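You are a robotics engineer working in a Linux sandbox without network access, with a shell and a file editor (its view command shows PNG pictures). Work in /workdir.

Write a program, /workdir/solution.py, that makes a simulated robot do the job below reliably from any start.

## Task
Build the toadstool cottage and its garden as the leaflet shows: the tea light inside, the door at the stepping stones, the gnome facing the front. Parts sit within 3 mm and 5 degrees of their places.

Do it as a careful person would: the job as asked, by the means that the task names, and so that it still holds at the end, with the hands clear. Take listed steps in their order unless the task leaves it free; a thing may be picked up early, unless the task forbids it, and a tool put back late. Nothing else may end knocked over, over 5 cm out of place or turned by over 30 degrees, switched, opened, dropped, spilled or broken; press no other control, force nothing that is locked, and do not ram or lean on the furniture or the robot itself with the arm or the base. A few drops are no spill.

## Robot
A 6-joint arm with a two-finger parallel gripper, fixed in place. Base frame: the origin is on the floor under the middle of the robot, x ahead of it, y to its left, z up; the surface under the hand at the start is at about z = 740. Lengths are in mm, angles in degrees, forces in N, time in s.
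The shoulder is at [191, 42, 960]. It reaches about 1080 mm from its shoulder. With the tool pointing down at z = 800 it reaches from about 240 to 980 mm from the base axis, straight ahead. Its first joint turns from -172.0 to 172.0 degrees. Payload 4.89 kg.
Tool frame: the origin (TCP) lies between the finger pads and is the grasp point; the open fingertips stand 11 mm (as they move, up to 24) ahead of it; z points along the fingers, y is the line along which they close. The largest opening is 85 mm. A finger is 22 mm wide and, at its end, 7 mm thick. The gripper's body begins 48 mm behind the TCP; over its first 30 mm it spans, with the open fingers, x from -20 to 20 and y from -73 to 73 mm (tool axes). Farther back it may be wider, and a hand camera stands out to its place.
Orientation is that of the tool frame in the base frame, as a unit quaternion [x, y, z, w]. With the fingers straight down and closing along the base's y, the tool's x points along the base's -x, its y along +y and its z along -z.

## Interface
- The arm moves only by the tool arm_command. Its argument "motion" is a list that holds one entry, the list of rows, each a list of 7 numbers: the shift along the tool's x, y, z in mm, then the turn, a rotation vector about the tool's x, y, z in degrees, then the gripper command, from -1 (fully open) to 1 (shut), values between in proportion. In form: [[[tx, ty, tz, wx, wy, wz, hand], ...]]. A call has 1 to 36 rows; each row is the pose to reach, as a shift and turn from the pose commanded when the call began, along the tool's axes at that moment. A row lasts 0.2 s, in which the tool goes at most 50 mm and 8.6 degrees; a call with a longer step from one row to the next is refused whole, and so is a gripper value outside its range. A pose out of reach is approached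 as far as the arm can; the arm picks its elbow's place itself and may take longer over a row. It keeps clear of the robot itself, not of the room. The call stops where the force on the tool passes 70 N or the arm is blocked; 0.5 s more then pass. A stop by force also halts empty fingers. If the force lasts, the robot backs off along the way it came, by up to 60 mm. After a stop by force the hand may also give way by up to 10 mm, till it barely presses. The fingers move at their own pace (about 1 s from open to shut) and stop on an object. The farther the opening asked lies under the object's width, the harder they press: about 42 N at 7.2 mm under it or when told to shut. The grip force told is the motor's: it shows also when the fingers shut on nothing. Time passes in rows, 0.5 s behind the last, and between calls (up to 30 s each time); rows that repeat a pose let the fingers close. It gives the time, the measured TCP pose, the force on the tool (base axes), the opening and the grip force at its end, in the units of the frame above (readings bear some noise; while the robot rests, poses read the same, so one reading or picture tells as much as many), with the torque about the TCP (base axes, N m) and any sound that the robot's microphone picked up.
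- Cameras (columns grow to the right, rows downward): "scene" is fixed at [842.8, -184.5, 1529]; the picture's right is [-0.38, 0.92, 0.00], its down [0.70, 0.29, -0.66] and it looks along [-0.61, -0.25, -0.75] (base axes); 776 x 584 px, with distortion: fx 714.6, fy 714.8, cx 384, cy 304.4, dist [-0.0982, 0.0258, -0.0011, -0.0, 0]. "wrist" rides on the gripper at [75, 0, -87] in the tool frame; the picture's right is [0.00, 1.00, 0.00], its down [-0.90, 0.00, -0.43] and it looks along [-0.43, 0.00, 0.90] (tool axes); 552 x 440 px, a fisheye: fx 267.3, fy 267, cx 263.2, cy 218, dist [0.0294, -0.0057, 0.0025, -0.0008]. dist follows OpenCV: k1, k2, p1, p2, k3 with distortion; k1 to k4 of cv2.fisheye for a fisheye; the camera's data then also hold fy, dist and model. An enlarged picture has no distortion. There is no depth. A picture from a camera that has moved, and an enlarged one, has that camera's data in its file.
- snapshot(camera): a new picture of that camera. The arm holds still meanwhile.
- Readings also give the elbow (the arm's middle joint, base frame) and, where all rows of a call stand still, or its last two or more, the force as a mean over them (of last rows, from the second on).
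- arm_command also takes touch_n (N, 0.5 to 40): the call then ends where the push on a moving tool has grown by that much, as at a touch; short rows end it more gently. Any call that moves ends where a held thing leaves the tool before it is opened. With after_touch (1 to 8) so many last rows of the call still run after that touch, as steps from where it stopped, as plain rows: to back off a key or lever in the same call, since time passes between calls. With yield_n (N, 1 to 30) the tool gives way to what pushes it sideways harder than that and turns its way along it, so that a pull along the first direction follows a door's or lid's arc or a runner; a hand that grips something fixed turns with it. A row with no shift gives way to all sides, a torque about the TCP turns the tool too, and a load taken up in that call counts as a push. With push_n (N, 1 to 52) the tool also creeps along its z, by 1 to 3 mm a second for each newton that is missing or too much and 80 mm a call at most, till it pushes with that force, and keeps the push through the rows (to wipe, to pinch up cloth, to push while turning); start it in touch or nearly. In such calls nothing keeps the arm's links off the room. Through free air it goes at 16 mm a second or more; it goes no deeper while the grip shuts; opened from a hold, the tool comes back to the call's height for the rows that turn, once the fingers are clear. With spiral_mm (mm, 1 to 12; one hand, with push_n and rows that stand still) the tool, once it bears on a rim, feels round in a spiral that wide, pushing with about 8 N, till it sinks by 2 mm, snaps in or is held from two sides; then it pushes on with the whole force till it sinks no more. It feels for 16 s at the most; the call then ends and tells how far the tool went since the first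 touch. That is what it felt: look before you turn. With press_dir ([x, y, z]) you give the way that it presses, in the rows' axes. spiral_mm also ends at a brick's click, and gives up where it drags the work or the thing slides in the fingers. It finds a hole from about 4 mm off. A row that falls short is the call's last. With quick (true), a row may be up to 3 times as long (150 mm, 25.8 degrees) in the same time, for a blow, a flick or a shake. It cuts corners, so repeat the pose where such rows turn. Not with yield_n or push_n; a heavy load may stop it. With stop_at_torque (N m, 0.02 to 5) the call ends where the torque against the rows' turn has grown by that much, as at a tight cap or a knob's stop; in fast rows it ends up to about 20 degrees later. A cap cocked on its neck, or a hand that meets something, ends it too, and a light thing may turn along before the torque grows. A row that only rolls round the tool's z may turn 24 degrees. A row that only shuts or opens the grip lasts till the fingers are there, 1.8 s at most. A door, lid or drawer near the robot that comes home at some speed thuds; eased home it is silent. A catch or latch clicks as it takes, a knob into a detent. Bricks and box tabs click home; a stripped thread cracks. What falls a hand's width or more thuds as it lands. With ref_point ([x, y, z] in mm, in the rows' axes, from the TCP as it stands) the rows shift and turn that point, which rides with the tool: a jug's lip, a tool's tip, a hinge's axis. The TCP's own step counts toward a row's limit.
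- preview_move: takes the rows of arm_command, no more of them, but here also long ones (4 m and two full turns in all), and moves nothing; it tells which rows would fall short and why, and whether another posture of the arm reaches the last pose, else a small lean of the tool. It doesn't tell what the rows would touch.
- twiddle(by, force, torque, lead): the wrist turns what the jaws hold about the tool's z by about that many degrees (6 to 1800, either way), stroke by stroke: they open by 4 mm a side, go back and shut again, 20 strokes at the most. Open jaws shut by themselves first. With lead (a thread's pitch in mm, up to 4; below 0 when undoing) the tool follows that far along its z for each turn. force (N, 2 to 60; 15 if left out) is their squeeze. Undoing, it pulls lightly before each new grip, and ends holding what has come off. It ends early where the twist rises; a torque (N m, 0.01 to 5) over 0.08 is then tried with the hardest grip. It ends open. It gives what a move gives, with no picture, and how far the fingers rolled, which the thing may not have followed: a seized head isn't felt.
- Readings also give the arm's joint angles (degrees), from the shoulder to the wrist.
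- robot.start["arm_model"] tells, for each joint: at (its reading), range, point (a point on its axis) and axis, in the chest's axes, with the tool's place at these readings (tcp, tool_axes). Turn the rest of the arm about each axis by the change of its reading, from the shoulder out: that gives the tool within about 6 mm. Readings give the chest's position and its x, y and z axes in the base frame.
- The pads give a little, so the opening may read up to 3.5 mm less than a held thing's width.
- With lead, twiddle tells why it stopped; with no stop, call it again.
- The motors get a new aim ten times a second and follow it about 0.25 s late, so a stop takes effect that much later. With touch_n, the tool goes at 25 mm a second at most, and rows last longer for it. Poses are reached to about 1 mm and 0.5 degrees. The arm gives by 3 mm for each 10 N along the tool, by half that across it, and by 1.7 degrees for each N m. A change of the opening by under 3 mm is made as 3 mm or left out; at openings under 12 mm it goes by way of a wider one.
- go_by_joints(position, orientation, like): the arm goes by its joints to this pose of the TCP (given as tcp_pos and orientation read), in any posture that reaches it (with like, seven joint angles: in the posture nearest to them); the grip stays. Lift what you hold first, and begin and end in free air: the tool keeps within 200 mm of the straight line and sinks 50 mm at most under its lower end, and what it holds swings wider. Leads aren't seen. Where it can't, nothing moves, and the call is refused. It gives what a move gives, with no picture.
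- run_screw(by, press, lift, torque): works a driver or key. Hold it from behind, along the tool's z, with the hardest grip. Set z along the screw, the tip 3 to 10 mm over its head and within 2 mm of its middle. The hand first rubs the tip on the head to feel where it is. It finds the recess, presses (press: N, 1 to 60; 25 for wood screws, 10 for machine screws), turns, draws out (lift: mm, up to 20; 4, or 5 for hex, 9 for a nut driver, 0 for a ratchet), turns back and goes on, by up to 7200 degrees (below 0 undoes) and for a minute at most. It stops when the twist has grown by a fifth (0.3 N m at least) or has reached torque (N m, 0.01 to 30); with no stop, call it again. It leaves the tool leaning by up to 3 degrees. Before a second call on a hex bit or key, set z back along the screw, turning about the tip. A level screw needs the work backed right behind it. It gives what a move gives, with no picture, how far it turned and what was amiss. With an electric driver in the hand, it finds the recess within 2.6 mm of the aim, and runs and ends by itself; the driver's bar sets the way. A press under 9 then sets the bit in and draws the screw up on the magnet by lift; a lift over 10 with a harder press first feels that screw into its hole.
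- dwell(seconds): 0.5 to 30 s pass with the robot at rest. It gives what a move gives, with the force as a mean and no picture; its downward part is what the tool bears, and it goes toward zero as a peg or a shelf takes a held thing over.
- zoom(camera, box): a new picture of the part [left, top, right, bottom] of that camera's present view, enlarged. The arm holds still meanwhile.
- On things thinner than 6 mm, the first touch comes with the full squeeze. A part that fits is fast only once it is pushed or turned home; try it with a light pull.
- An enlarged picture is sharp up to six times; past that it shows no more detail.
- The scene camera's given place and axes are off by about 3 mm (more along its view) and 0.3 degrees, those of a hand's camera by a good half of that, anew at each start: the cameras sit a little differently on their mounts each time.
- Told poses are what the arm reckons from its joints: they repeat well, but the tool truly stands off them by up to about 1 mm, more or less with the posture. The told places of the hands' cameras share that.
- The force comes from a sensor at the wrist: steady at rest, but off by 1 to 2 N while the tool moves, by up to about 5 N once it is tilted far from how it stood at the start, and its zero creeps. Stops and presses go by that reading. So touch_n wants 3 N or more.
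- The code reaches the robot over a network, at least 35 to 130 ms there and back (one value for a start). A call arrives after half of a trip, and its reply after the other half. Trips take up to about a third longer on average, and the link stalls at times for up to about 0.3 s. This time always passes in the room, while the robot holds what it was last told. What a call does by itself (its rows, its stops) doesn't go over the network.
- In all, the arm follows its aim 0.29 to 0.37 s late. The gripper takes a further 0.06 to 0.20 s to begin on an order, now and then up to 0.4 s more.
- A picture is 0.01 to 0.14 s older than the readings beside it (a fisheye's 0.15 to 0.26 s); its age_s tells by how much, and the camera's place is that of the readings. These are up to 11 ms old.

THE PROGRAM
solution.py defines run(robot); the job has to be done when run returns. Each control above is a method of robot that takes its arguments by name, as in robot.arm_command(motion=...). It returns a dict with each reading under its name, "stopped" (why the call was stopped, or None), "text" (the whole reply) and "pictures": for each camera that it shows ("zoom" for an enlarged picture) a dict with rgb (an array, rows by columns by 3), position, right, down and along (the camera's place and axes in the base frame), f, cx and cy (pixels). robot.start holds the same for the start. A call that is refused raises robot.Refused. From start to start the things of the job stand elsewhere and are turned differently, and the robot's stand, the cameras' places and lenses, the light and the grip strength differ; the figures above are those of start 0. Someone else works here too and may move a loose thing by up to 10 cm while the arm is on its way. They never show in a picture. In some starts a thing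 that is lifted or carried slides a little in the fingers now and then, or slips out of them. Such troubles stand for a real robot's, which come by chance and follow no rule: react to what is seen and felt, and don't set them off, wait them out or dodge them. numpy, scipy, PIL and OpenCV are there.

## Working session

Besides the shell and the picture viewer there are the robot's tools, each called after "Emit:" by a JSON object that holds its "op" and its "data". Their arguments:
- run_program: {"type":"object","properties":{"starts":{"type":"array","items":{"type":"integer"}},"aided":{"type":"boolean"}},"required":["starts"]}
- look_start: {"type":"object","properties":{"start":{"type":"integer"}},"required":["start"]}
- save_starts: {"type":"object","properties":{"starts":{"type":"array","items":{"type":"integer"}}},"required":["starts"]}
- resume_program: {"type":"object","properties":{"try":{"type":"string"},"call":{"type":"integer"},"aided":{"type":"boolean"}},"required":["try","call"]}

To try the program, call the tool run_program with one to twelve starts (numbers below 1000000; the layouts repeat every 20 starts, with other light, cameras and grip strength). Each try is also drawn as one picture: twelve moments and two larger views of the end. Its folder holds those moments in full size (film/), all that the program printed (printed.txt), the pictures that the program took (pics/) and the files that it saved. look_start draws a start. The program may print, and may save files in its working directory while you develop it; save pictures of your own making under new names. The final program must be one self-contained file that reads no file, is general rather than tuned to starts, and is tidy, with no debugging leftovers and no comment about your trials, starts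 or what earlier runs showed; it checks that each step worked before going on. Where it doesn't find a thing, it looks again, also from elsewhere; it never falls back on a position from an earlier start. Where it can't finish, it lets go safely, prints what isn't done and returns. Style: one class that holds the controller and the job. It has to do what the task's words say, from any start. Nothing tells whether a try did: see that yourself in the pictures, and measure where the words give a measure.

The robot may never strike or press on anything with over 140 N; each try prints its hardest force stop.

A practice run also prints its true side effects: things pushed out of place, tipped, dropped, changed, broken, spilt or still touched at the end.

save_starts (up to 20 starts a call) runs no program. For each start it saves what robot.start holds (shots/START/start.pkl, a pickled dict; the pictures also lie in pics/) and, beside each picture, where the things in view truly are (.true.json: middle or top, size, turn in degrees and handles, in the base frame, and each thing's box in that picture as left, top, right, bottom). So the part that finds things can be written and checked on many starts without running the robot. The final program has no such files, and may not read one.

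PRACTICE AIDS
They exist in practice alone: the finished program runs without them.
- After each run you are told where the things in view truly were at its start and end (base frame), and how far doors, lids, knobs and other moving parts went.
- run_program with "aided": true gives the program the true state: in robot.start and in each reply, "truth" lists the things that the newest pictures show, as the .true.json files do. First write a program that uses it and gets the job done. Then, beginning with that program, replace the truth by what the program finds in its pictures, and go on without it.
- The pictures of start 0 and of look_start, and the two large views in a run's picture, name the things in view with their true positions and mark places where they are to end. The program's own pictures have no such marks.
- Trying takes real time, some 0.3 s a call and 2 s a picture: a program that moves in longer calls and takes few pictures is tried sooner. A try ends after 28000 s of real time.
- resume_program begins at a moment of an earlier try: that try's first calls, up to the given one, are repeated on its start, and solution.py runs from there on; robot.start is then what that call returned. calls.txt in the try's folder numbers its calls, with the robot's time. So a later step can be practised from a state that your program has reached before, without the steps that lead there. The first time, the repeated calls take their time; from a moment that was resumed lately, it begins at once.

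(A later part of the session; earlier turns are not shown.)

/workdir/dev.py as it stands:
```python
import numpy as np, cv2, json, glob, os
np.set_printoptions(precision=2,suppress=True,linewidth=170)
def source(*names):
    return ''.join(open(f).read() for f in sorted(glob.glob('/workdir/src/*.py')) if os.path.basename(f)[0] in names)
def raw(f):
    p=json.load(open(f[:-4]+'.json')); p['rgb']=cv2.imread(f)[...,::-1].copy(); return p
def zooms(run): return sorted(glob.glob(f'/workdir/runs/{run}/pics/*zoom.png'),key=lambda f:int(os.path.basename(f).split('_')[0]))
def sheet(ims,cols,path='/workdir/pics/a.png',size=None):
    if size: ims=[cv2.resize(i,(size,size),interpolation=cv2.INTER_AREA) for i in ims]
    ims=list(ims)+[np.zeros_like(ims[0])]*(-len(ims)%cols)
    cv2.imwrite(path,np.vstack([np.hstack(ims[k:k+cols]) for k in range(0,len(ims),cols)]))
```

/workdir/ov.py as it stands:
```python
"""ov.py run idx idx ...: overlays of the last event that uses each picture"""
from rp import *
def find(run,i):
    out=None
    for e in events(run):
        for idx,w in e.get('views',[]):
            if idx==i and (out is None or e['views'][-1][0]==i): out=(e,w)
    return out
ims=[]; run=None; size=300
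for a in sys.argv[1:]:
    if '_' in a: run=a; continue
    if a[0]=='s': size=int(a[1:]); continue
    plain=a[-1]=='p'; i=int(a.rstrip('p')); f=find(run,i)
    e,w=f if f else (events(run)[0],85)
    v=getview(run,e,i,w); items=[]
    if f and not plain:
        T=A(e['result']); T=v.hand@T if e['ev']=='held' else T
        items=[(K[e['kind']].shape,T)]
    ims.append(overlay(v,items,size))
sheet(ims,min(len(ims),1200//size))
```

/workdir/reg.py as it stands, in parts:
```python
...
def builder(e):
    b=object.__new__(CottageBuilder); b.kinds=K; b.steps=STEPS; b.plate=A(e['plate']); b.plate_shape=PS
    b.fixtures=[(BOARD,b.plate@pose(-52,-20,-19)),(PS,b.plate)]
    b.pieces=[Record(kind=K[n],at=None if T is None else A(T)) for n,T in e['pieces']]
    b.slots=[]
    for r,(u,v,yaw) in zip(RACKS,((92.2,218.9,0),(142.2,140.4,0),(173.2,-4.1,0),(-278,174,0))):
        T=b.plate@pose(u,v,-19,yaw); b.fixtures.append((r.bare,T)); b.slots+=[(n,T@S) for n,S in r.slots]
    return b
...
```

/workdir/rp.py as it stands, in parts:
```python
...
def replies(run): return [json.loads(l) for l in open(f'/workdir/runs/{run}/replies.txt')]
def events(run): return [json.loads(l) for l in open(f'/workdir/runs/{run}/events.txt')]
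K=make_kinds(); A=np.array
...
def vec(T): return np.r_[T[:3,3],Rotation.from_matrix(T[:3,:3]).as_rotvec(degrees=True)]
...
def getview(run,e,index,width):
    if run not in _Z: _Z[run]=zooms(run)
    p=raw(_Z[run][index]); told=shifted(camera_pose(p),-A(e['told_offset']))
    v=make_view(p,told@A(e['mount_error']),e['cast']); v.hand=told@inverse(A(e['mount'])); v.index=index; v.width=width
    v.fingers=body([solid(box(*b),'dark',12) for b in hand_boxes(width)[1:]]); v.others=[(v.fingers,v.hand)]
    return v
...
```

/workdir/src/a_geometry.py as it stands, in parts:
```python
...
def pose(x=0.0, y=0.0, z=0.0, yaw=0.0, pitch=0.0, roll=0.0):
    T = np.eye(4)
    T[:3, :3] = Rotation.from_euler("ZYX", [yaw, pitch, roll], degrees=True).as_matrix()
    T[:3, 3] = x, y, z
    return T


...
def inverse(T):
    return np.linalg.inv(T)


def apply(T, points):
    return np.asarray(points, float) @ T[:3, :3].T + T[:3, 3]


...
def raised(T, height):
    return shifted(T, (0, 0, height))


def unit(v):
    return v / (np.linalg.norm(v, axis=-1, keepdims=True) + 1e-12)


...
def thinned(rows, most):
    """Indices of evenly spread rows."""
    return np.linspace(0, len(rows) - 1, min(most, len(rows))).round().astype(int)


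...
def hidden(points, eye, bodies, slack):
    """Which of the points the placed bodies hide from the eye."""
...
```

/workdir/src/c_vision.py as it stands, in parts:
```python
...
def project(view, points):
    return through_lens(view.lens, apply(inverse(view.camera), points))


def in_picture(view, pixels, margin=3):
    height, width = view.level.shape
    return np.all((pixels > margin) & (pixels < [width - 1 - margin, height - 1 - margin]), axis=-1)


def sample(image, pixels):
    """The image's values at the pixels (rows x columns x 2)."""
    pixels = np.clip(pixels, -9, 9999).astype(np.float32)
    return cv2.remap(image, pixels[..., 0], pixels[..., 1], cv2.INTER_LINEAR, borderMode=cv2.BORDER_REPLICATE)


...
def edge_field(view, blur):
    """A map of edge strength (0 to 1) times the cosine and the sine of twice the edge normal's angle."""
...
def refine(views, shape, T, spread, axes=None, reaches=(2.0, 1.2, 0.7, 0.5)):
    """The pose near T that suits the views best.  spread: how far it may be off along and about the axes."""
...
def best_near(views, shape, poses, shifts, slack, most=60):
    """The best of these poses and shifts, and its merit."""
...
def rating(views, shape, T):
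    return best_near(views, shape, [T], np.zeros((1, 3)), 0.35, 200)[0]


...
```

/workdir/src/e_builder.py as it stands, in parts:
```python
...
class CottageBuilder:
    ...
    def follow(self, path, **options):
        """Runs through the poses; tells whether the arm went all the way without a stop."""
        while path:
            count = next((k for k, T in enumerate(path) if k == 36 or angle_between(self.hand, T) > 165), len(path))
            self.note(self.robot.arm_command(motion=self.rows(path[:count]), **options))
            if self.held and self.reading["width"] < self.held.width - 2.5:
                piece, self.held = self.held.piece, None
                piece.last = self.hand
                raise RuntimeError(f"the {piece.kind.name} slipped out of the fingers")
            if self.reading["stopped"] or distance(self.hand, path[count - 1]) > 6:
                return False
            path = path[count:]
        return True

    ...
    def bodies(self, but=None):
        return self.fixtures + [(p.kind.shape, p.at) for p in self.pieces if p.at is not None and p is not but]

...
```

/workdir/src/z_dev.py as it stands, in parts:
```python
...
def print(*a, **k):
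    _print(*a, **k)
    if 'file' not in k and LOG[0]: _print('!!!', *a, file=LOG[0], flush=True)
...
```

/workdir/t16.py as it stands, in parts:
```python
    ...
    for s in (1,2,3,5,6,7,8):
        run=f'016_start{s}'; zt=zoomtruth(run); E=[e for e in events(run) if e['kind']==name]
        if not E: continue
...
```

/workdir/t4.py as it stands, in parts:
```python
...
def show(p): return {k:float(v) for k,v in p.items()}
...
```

```bash
cd /workdir && cat > trk.py <<'EOF'
from rp import *
import collections, warnings; warnings.filterwarnings('ignore')
def groups(run):
    out=[]; cur=None
    for e in events(run):
        if e['ev']!='held': cur=None; continue
        idx,w=e['views'][0]
        if cur is None: cur=dict(e=e,kind=e['kind'],pose=A(e['result']) if e['kind']!='gnome' else A(e['start']),at=e['at'],views={}); out.append(cur)
        cur['views'].setdefault(idx,w)
    return [g for g in out if len(g['views'])>1]
SP=eval(os.environ.get('SP','(0.6,0.5,2,0.5,2,0.5)'))
def fine(view,shape,P,at):
    pivot=view.hand@pose(*apply(P,at))
    T=refine([view],shape,view.hand@P,SP,pivot,(1.5,1,.7,.5))
    return inverse(view.hand)@T, rating([view],shape,T)
def track(view,shape,P,at):
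    drops=np.arange(-12,7,.5)[:,None]*[0,0,1]
    T=best_near([view],shape,[view.hand@P],drops,0.4,250)[1]
    return fine(view,shape,inverse(view.hand)@T,at)
if __name__=='__main__':
  st=collections.defaultdict(list)
  for run in sys.argv[2:]:
    for g in groups(run):
        if not re.search(sys.argv[1],g['kind']): continue
        sh=K[g['kind']].shape; vs=[getview(run,g['e'],i,w) for i,w in list(g['views'].items())[:3]]
        ref,m0=fine(vs[0],sh,g['pose'],g['at'])
        for v in vs[1:]:
            T,m=track(v,sh,ref,g['at']); stay=fine(v,sh,ref,g['at'])[1]
            d=np.r_[apply(T,g['at'])-apply(ref,g['at']),vec(T@inverse(ref))[3:]]
            if np.abs(d[:3]).max()>1.2 or np.abs(d[3:]).max()>2: print('  ',run[4:],g['kind'],vs[0].index,v.index,d.round(1),'ref %.2f stay %.2f best %.2f'%(m0,stay,m))
            else: st[g['kind']].append((*d,m,m-stay))
  for k,v in st.items(): v=A(v); print(k,len(v),np.sqrt((v[:,:6]**2).mean(0)).round(2),'merit %.2f..%.2f gain<=%.2f'%(v[:,6].min(),v[:,6].max(),v[:,7].max()))
EOF
python trk.py . 016_start{1,2,3,5,6,7,8} | cut -c1-150
```

```text
   start1 window wall 52 53 [ 0.1  0.1  3.9  0.2 -0.7  0. ] ref 0.56 stay 0.61 best 0.64
   start1 window wall 52 54 [0.2 0.1 5.7 0.2 1.  0.1] ref 0.56 stay 0.36 best 0.36
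   start1 window wall 59 60 [ 0.1 -0.1  2.4 -0.6 -0.   0. ] ref 0.58 stay 0.69 best 0.69
   start1 window wall 59 61 [ 0.1  0.1  2.9  0.3  1.2 -0.1] ref 0.58 stay 0.37 best 0.37
   start1 window wall 66 67 [ 0.3  0.   1.6  0.1  0.5 -0. ] ref 0.58 stay 0.70 best 0.69
   start1 fir trunk 103 105 [-0.  -0.1  6.5  0.2  1.   0. ] ref 0.55 stay 0.43 best 0.42
   start1 top fir tier 125 126 [ 0.7 -0.1 -1.8  0.2  2.2  0. ] ref 0.60 stay 0.51 best 0.54
   start2 tea light 45 46 [-0.2  0.  -2.5 -0.6 -0.2  0. ] ref 0.73 stay 0.72 best 0.74
   start2 tea light 45 47 [-0.2  0.1 -2.6 -0.5 -0.2 -0. ] ref 0.73 stay 0.56 best 0.63
   start2 window wall 52 54 [ 0.2  0.2  3.6  0.6  0.5 -0.3] ref 0.58 stay 0.44 best 0.44
   start2 window wall 73 75 [-0.  -0.1 -2.4 -0.   0.1  0.2] ref 0.53 stay 0.41 best 0.43
   start2 door wall 80 82 [ 0.1  0.2  3.4  0.5 -0.3 -0.3] ref 0.58 stay 0.43 best 0.43
   start2 smoke puff 102 104 [-0.1 -0.2 -2.2  0.3  1.   0. ] ref 0.43 stay 0.43 best 0.42
   start2 fir trunk 109 111 [ 0.  -0.3  6.2  0.4  0.6  0. ] ref 0.57 stay 0.42 best 0.42
   start2 top fir tier 144 145 [-0.7  0.1  1.7  0.   1.6 -0. ] ref 0.53 stay 0.56 best 0.57
   start2 top fir tier 144 146 [-0.5 -0.1  1.7 -0.2  1.1 -0. ] ref 0.53 stay 0.55 best 0.55
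   start2 gnome 167 169 [ 1.3 -0.2  4.8 -0.   0.5  0. ] ref 0.26 stay 0.12 best 0.26
   start3 window wall 52 54 [ 0.2  0.1  3.   0.3  0.8 -0.3] ref 0.58 stay 0.44 best 0.43
   start3 window wall 66 67 [ 0.2 -0.3  1.7  0.2 -0.3 -0.5] ref 0.55 stay 0.65 best 0.65
   start3 window wall 66 68 [ 0.2 -0.1  1.5  0.1  1.3 -0.3] ref 0.55 stay 0.41 best 0.40
   start3 door wall 73 75 [ 0.1  0.1  3.1  0.3  0.9 -0.3] ref 0.59 stay 0.44 best 0.42
   start5 window wall 52 53 [-0.  -0.   1.4  0.4  1.3  0.2] ref 0.55 stay 0.59 best 0.59
   start5 window wall 52 54 [ 0.1 -0.1  3.8  0.1  0.5  0.3] ref 0.55 stay 0.41 best 0.41
   start5 door wall 73 75 [0.  0.1 2.6 0.4 0.1 0.1] ref 0.57 stay 0.43 best 0.44
   start5 smoke puff 96 98 [-0.  -0.1  0.4  0.1  3.2 -0. ] ref 0.39 stay 0.48 best 0.48
   start5 gnome 147 148 [ 0.4 -0.2  1.3 -0.  -0.2 -0. ] ref 0.17 stay 0.03 best 0.04
   start5 gnome 147 149 [ -3.2   0.4 -11.4   0.1  -0.1  -0.1] ref 0.17 stay 0.00 best 0.30
   start6 window wall 52 53 [-0.1  0.1  3.9  0.3 -0.1  0.1] ref 0.56 stay 0.62 best 0.61
   start6 window wall 52 54 [0.  0.  3.5 0.1 0.3 0.3] ref 0.56 stay 0.42 best 0.41
   start6 window wall 59 61 [ 0.1 -0.1 -6.2 -0.1 -0.5  0.3] ref 0.59 stay 0.43 best 0.46
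   start6 window wall 66 67 [0.1 0.1 2.  0.3 0.3 0.2] ref 0.58 stay 0.66 best 0.67
   start6 door wall 73 75 [ 0.1  0.   2.5 -0.1  0.1  0.2] ref 0.58 stay 0.47 best 0.45
   start6 top fir tier 127 128 [-1.2  0.6  0.7 -0.1 -2.5  0. ] ref 0.55 stay 0.52 best 0.59
   start6 gnome 150 152 [ 2.4  0.2 -7.8 -0.1 -0.6 -0. ] ref 0.49 stay 0.35 best 0.39
   start7 post 24 25 [ 0.  -0.  -2.6  0.4 -0.  -0.1] ref 0.70 stay 0.60 best 0.66
   start7 post 24 26 [-0.1 -0.  -3.2  0.4  0.3 -0. ] ref 0.70 stay 0.59 best 0.63
   start7 window wall 52 53 [ 0.   0.1  1.7  0.1  0.7 -0. ] ref 0.57 stay 0.63 best 0.64
   start7 window wall 52 54 [0.1 0.  3.3 0.1 1.3 0.1] ref 0.57 stay 0.38 best 0.37
   start7 door wall 73 74 [ 0.2 -0.1  1.5 -0.2 -0.5  0.1] ref 0.58 stay 0.65 best 0.67
   start7 door wall 73 75 [ 0.1  0.2  3.4  0.4  1.4 -0.4] ref 0.58 stay 0.46 best 0.44
   start7 fence 138 139 [ 0.  -0.1 -5.6 -0.2  0.  -0.4] ref 0.48 stay 0.36 best 0.45
   start7 fence 138 140 [-0.2  0.1 -4.6 -0.3 -0.1  0.2] ref 0.48 stay 0.43 best 0.53
   start8 post 17 18 [ 0.2  0.   2.8  0.1  0.3 -0. ] ref 0.65 stay 0.64 best 0.67
   start8 post 17 19 [0.1 0.  2.9 0.1 0.3 0. ] ref 0.65 stay 0.58 best 0.65
   start8 window wall 52 53 [ 0.   0.   1.8  0.1 -0.5  0.1] ref 0.60 stay 0.64 best 0.66
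   start8 window wall 59 61 [ 0.2  0.3  1.4  0.6  1.  -0.4] ref 0.59 stay 0.41 best 0.41
   start8 door wall 73 74 [ 0.   0.   1.9  0.2 -0.7 -0.1] ref 0.61 stay 0.67 best 0.67
   start8 door wall 73 75 [ 0.1 -0.1  3.1 -0.6  0.1  0.1] ref 0.61 stay 0.47 best 0.48
   start8 smoke puff 96 98 [-0.1 -0.1  0.  -0.4  2.   0.1] ref 0.50 stay 0.43 best 0.43
   start8 top fir tier 132 133 [ 0.1 -0.7 -2.7 -0.  -3.3 -0. ] ref 0.46 stay 0.46 best 0.52
post 52 [0.1  0.05 0.35 0.11 0.29 0.04] merit 0.57..0.73 gain<=0.01
tea light 12 [0.54 0.05 0.59 0.06 0.33 0.01] merit 0.63..0.78 gain<=0.01
window wall 22 [0.15 0.11 0.52 0.33 0.92 0.17] merit 0.38..0.68 gain<=0.01
door wall 6 [0.17 0.07 0.61 0.23 0.76 0.16] merit 0.46..0.67 gain<=0.01
ceiling frame 14 [0.08 0.13 0.08 0.14 0.08 0.03] merit 0.71..0.77 gain<=0.01
roof 14 [0.14 0.06 0.15 0.08 0.08 0.07] merit 0.73..0.79 gain<=0.02
smoke puff 11 [0.17 0.12 0.52 0.11 0.75 0.03] merit 0.38..0.62 gain<=0.02
fir trunk 12 [0.08 0.06 0.36 0.15 0.25 0.01] merit 0.40..0.56 gain<=0.00
large fir tier 14 [0.14 0.07 0.24 0.14 0.52 0.01] merit 0.59..0.72 gain<=0.07
middle fir tier 14 [0.23 0.05 0.28 0.15 0.3  0.02] merit 0.61..0.69 gain<=0.00
top fir tier 14 [0.29 0.19 0.48 0.15 0.94 0.01] merit 0.51..0.62 gain<=0.01
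fence 18 [0.15 0.05 0.5  0.13 0.61 0.15] merit 0.34..0.54 gain<=0.01
gnome 4 [0.32 0.34 0.53 0.13 0.73 0.03] merit 0.08..0.38 gain<=0.00
```

```bash
cd /workdir && python ov.py s300 016_start1 52p 53p 54p 103p 016_start7 138p 139p 016_start8 17p 18p
```

```text
(no output)
```

View /workdir/pics/a.png

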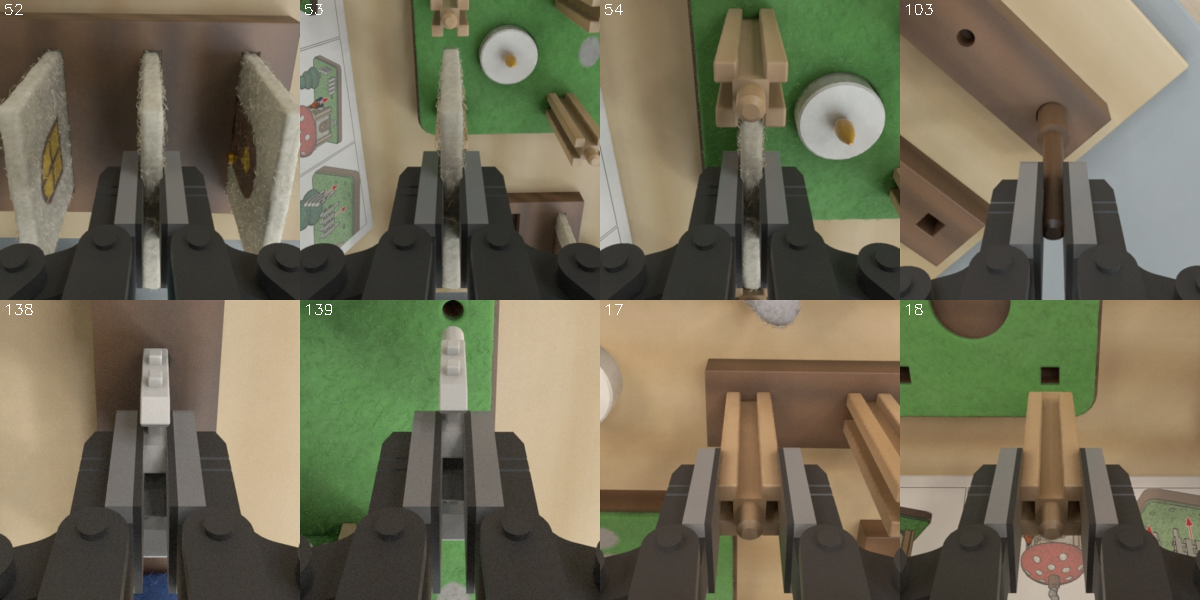

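```bash
cd /workdir && cat > trk2.py <<'EOF'
from trk import *
from reg import builder
BL=float(os.environ.get('BL',1.4))
def imprint(view,shape,T):
    """Closely spaced points of the body's skin that the view shows, and the picture's grain there."""
    eye=view.camera[:3,3]; S=shape.skin
    S=S[np.sum(S[:,3:]*unit(apply(inverse(T),eye)-S[:,:3]),1)>0.2]
    S=S[thinned(S,1500)]
    S=S[~hidden(apply(T,S[:,:3]),eye,[(shape,T)],0.05)]
    S=np.repeat(S,1+4000//len(S),0)
    pts=S[:,:3]+np.cross(S[:,3:],np.random.default_rng(0).uniform(-1,1,(len(S),3)))
    px=project(view,apply(T,pts))
    keep=in_picture(view,px)&~hidden(apply(T,pts),eye,view.others,0.5)
    return pts[keep],sample(edge_field(view,BL),px[keep,None])[:,0]
def score(view,pts,grain,poses):
    px=project(view,A([apply(T,pts) for T in poses]))
    f=sample(edge_field(view,BL),px); f=f-f.mean(1,keepdims=True); g=grain-grain.mean(0)
    return np.einsum('knd,nd->k',f,g)/np.sqrt(np.square(f).sum((1,2))*np.square(g).sum())
if __name__=='__main__':
  st=collections.defaultdict(list)
  for run in sys.argv[2:]:
    for g in groups(run):
        if not re.search(sys.argv[1],g['kind']): continue
        sh=K[g['kind']].shape; vs=[getview(run,g['e'],i,w) for i,w in list(g['views'].items())[:3]]
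        b=builder(g['e']); P=g['pose']; vs[0].others=vs[0].others+b.bodies()
        pts,grain=imprint(vs[0],sh,vs[0].hand@P)
        for v in vs[1:]:
            dz=np.arange(-12,8,.2); T=v.hand@P
            s=score(v,pts,grain,[raised(T,z) for z in dz]); k=s.argmax(); s0=s[np.abs(dz)<.5].max(); rival=s[np.abs(dz-dz[k])>1.5].max()
            if abs(dz[k])>.9: print('  ',run[4:],g['kind'],vs[0].index,v.index,'dz %.1f best %.2f stay %.2f rival %.2f'%(dz[k],s[k],s0,rival),len(pts))
            else: st[g['kind']].append((dz[k],s[k],s[k]-rival))
  for k,v in st.items(): v=A(v); print(k,len(v),'rms %.2f'%np.sqrt((v[:,0]**2).mean()),'score %.2f..%.2f margin min %.2f med %.2f'%(v[:,1].min(),v[:,1].max(),v[:,2].min(),np.median(v[:,2])))
EOF
python trk2.py . 016_start{1,2,3,5,6,7,8} | cut -c1-150
```

```text
   start2 tea light 45 46 dz -2.8 best 0.88 stay 0.46 rival 0.64 4045
   start2 tea light 45 47 dz -2.8 best 0.74 stay 0.48 rival 0.55 4045
   start2 gnome 167 169 dz 5.2 best 0.28 stay 0.22 rival 0.22 3262
   start3 gnome 156 158 dz 3.8 best 0.04 stay -0.02 rival 0.03 3856
   start5 gnome 147 148 dz 1.0 best 0.27 stay 0.26 rival 0.24 3101
   start5 gnome 147 149 dz 6.4 best 0.23 stay 0.13 rival 0.19 3101
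   start6 gnome 150 152 dz -3.0 best 0.54 stay 0.54 rival 0.54 3561
   start7 post 24 25 dz -2.6 best 0.84 stay 0.62 rival 0.68 3740
   start7 post 24 26 dz -2.6 best 0.88 stay 0.64 rival 0.73 3740
   start7 fence 138 139 dz -5.8 best 0.84 stay 0.46 rival 0.60 3251
   start7 fence 138 140 dz -5.2 best 0.89 stay 0.49 rival 0.60 3251
post 54 rms 0.03 score 0.86..0.95 margin min 0.16 med 0.18
tea light 12 rms 0.10 score 0.68..0.91 margin min 0.10 med 0.23
window wall 42 rms 0.14 score 0.34..0.86 margin min 0.06 med 0.10
door wall 14 rms 0.08 score 0.37..0.87 margin min 0.12 med 0.15
ceiling frame 14 rms 0.05 score 0.87..0.95 margin min 0.11 med 0.14
roof 14 rms 0.00 score 0.92..0.95 margin min 0.18 med 0.19
smoke puff 14 rms 0.00 score 0.58..0.85 margin min 0.29 med 0.40
fir trunk 14 rms 0.00 score 0.67..0.86 margin min 0.07 med 0.10
large fir tier 14 rms 0.00 score 0.54..0.74 margin min 0.28 med 0.36
middle fir tier 14 rms 0.00 score 0.65..0.82 margin min 0.36 med 0.43
top fir tier 19 rms 0.05 score 0.79..0.90 margin min 0.46 med 0.52
fence 18 rms 0.05 score 0.78..0.93 margin min 0.26 med 0.28
gnome 3 rms 0.20 score 0.46..0.62 margin min 0.10 med 0.10
```

```bash
cd /workdir && cat >> src/c_vision.py <<'EOF'


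def imprint(view, shape, T):
    """Closely spaced points of the body's skin that show in the view (body frame)."""
    eye = view.camera[:3, 3]
    S = shape.skin[np.sum(shape.skin[:, 3:] * unit(apply(inverse(T), eye) - shape.skin[:, :3]), 1) > 0.2]
    S = S[thinned(S, 1500)]
    S = S[~hidden(apply(T, S[:, :3]), eye, [(shape, T)], 0.05)]
    S = np.repeat(S, 1 + 3000 // len(S), 0)
    points = S[:, :3] + np.cross(S[:, 3:], np.random.default_rng(0).uniform(-1, 1, (len(S), 3)))
    spots = apply(T, points)
    return points[in_picture(view, project(view, spots)) & ~hidden(spots, eye, view.others, 0.5)]


def grain(view, points, poses, blur):
    """The view's fine pattern at the points, for each of the poses, as unit vectors."""
    field = sample(edge_field(view, blur), project(view, np.array([apply(T, points) for T in poses])))
    return unit((field - field.mean(1, keepdims=True)).reshape(len(poses), -1))


def slip(before, after, points, start, pivot):
    """A held body's pose in the hand in a later view, and how alike it looks there (up to 1).

    Between the flat pads it can only slide along x and z and turn about y.
    """
    def moved(v):
        return pose(*pivot + (v[0], 0, v[1]), pitch=v[2]) @ pose(*-pivot) @ start

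    def best_of(options, blur, every):
        options = np.array(options, float)
        known = grain(before, points[::every], [before.hand @ start], blur)[0]
        scores = grain(after, points[::every], [after.hand @ moved(v) for v in options], blur) @ known
        k = np.argmax(scores - np.linalg.norm(options * (0.015, 0.004, 0.008), axis=1))
        return scores[k], options[k]

    down = -after.hand[2, :3] * (1, 0, 1)
    guesses = [best_of([(d * down[0], d * down[2], 0) for d in np.arange(-8, 14, 0.25)], 1.4, 1)[1],
               best_of(list(itertools.product(range(-4, 5), range(-10, 9), range(-16, 17, 2))), 4, 6)[1]]
    found = []
    for v in guesses:
        for step in (0.6, 0.4, 0.3, 0.2):
            score, v = best_of(v + step * np.array(list(itertools.product((0, -1, 1), (0, -1, 1), (0, -2, 2)))), 1.4, 1)
        found.append((score, v))
    score, v = best_of([v for _, v in found], 1.4, 1)
    return moved(v), score
EOF
cat > trk2.py <<'EOF'
from trk import *
from reg import builder
import time
st=collections.defaultdict(list); rng=np.random.default_rng(1)
for run in sys.argv[2:]:
    for g in groups(run):
        if not re.search(sys.argv[1],g['kind']): continue
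        sh=K[g['kind']].shape; vs=[getview(run,g['e'],i,w) for i,w in list(g['views'].items())[:3]]
        b=builder(g['e']); P=g['pose']; vs[0].others=vs[0].others+b.bodies()
        pts=imprint(vs[0],sh,vs[0].hand@P)
        for v in vs[1:]:
            t=time.time(); T,s=slip(vs[0],v,pts,P,apply(P,g['at'])); t=time.time()-t
            d=np.r_[(apply(T,g['at'])-apply(P,g['at']))[[0,2]],vec(T@inverse(P))[4]]
            if np.abs(d).max()>.7: print('  ',run[4:],g['kind'],vs[0].index,v.index,d.round(1),'%.2f'%s)
            else: st[g['kind']].append((*d,s,t))
for k,v in st.items(): v=A(v); print(k,len(v),np.sqrt((v[:,:3]**2).mean(0)).round(2),'score %.2f..%.2f %.1fs'%(v[:,3].min(),v[:,3].max(),v[:,4].mean()))
EOF
python trk2.py . 016_start{1,2,5,6,7,8} | cut -c1-150
```

```text
   start1 window wall 52 54 [ 0.8 -0.8 -0.4] 0.45
   start1 window wall 66 67 [-1.   1.   1.4] 0.68
   start1 window wall 66 68 [-1.2  1.5  1. ] 0.42
   start1 door wall 73 74 [-0.8  0.8  1.6] 0.82
   start1 door wall 73 75 [  3.8  -3.7 -11.8] 0.52
   start2 tea light 45 46 [-0.  -2.7 -0. ] 0.88
   start2 tea light 45 47 [ 0.4 -3.1 -0.8] 0.75
   start2 window wall 66 67 [-1.2  1.5  1.2] 0.70
   start2 window wall 66 68 [  3.6  -4.1 -10. ] 0.46
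   start2 window wall 73 74 [-0.6  0.6  0.8] 0.66
   start2 window wall 73 75 [ 4.4 -4.7 -6.2] 0.52
   start2 gnome 167 169 [-2.8  6.8  6.8] 0.35
   start5 tea light 45 47 [ 0.7 -0.7 -1.2] 0.70
   start5 window wall 66 67 [-0.4  0.7  0.6] 0.67
   start5 window wall 66 68 [ 5.1 -5.1 -6.8] 0.55
   start5 door wall 73 74 [-0.3  0.3  0.8] 0.80
   start5 door wall 73 75 [ 4.9 -4.9 -7. ] 0.56
   start5 gnome 147 149 [1.2 7.2 1.2] 0.23
   start6 window wall 59 60 [-0.4  0.5  0.8] 0.67
   start6 gnome 150 152 [-0.1 -0.7 -2.6] 0.58
   start7 post 24 25 [ 0.  -2.5 -0. ] 0.84
   start7 post 24 26 [-0.1 -2.4  0.2] 0.88
   start7 window wall 59 60 [-0.9  0.9  1.8] 0.66
   start7 window wall 59 61 [ 5.5 -5.5 -6.8] 0.48
   start7 window wall 66 67 [-0.9  1.3  1. ] 0.66
   start7 window wall 66 68 [ 5.2 -5.2 -6.4] 0.53
   start7 door wall 73 74 [-0.6  0.6  1.2] 0.78
   start7 fence 138 139 [ 0.  -5.7  0. ] 0.84
   start7 fence 138 140 [-0.2 -5.   0.4] 0.88
   start8 tea light 45 47 [ 1. -1. -2.] 0.74
   start8 window wall 52 53 [-0.2  0.2  0.8] 0.84
   start8 window wall 59 60 [-1.9  2.5  1.6] 0.66
   start8 window wall 66 67 [-1.2  1.7  1.6] 0.63
   start8 window wall 66 68 [-0.6  1.2  0. ] 0.41
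   start8 door wall 73 74 [-0.4  0.4  0.8] 0.82
post 46 [0.03 0.05 0.21] score 0.86..0.95 0.7s
tea light 8 [0.07 0.07 0.14] score 0.71..0.89 0.6s
window wall 18 [0.16 0.21 0.25] score 0.38..0.83 0.6s
ceiling frame 12 [0.1  0.08 0.  ] score 0.87..0.95 0.6s
roof 12 [0. 0. 0.] score 0.92..0.95 0.6s
smoke puff 12 [0.06 0.06 0.  ] score 0.57..0.76 0.6s
fir trunk 12 [0.   0.   0.18] score 0.67..0.86 0.6s
large fir tier 12 [0. 0. 0.] score 0.56..0.74 0.7s
middle fir tier 12 [0. 0. 0.] score 0.65..0.82 0.7s
top fir tier 17 [0.05 0.05 0.05] score 0.79..0.90 0.7s
door wall 6 [0.12 0.12 0.24] score 0.47..0.84 0.6s
fence 14 [0.   0.05 0.  ] score 0.79..0.93 0.6s
gnome 3 [0.09 0.37 0.  ] score 0.26..0.55 0.7s
```

```bash
cd /workdir && python - <<'EOF'
p='src/c_vision.py'; s=open(p).read()
a=s.index("def imprint(")
s=s[:a]+'''def imprint(views, shape, start):
    """Closely spaced points of a held body's skin that show in all the views (body frame)."""
    eye = apply(inverse(views[0].hand @ start), views[0].camera[:3, 3])
    S = shape.skin[np.sum(shape.skin[:, 3:] * unit(eye - shape.skin[:, :3]), 1) > 0.2]
    S = S[thinned(S, 1500)]
    S = S[~hidden(S[:, :3], eye, [(shape, np.eye(4))], 0.05)]
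    S = np.repeat(S, 1 + 3000 // len(S), 0)
    points = S[:, :3] + np.cross(S[:, 3:], np.random.default_rng(0).uniform(-1, 1, (len(S), 3)))
    for view in views:
        spots = apply(view.hand @ start, points)
        points = points[in_picture(view, project(view, spots)) & ~hidden(spots, view.camera[:3, 3], view.others, 0.5)]
    return points


def grain(view, points, poses, blur):
    """The view's fine pattern at the points, for each of the poses, as unit vectors."""
    field = sample(edge_field(view, blur), project(view, np.array([apply(T, points) for T in poses])))
    return unit((field - field.mean(1, keepdims=True)).reshape(len(poses), -1))


def slip(before, after, shape, start, grip):
    """Where a held body sits in the hand in a later view, or None if that doesn't show.

    Between the flat pads it can only slide along x and z and turn about y; mostly it just sinks.
    """
    points, pivot = imprint([before, after], shape, start), apply(start, grip)
    if len(points) < 300:
        return None

    def moved(v):
        return pose(*pivot + (v[0], 0, v[1]), pitch=v[2]) @ pose(*-pivot) @ start

    def best_of(options, blur, every=1):
        known = grain(before, points[::every], [before.hand @ start], blur)[0]
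        scores = grain(after, points[::every], [after.hand @ moved(v) for v in options], blur) @ known
        return scores.max(), np.array(options[scores.argmax()], float)

    score, v = best_of(np.outer(np.arange(-14, 10, 0.2), (after.hand[2, 0], after.hand[2, 2], 0)), 1.4)
    if score < 0.7:
        other = best_of(list(itertools.product(range(-5, 6), range(-10, 9), range(-20, 21, 2))), 4, 6)
        for step in (0.6, 0.4, 0.3, 0.2):
            other = best_of(other[1] + step * np.array(list(itertools.product((0, -1, 1), (0, -1, 1), (0, -2, 2)))), 1.4)
        if other[0] > score + 0.12:
            score, v = other
    return moved(v) if score > 0.3 else None
'''
open(p,'w').write(s)
p='trk2.py'; s=open(p).read()
s=s.replace("        pts=imprint(vs[0],sh,vs[0].hand@P)\n","").replace("T,s=slip(vs[0],v,pts,P,apply(P,g['at'])); t=time.time()-t","v.others=v.others+b.bodies(); T=slip(vs[0],v,sh,P,g['at']); t=time.time()-t; s=0\n            if T is None: print('   NONE',run,g['kind'],v.index); continue")
open(p,'w').write(s)
EOF
python trk2.py . 016_start{1,2,3,5,6,7,8} | cut -c1-150 | grep "^  \|wall"
```

```text
   start2 tea light 45 46 [-0.  -2.8 -0. ] 0.00
   start2 tea light 45 47 [ 0.  -2.8 -0. ] 0.00
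   NONE 016_start2 gnome 169
   NONE 016_start5 gnome 148
   NONE 016_start5 gnome 149
   start7 post 24 25 [ 0.  -2.6 -0. ] 0.00
   start7 post 24 26 [-0.  -2.6 -0. ] 0.00
   start7 fence 138 139 [ 0.  -5.6  0. ] 0.00
   start7 fence 138 140 [-0.  -5.2  0. ] 0.00
window wall 42 [0.   0.16 0.  ] score 0.00..0.00 0.5s
door wall 14 [0.   0.08 0.  ] score 0.00..0.00 0.1s
```

```bash
cd /workdir; python - <<'EOF'
from rp import *
for s in (1,2,3,5,6,7,8):
    R=replies(f'016_start{s}'); z0=None; fs=[]
    for i,(n,k,r) in enumerate(R):
        if n!='arm_command': continue
        g=k['motion'][1][6]
        if g==1.0 and i>20:
            if z0 is None: z0=r['tcp_pos'][2]; t0=r['time_s']
            fs.append(r['gripper_force'])
            if r['gripper_force']<0.8*np.median(fs) or r['width']<4: print(s,i,'dz %.0f dt %.1f'%(r['tcp_pos'][2]-z0,r['time_s']-t0),r['width'],r['gripper_force'])
        else: z0=None
    print('start',s,'force',np.median(fs))
EOF
```

```text
start 1 force 43.6
2 413 dz 23 dt 1.0 5.9 3.7
2 415 dz 109 dt 2.5 1.8 1.4
2 521 dz 24 dt 0.9 5.9 14.3
2 928 dz 24 dt 0.9 42.0 0.1
2 930 dz 32 dt 1.7 0.7 1.1
start 2 force 36.4
start 3 force 35.5
start 5 force 26.6
start 6 force 21.6
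start 7 force 20.8
start 8 force 36.7
```

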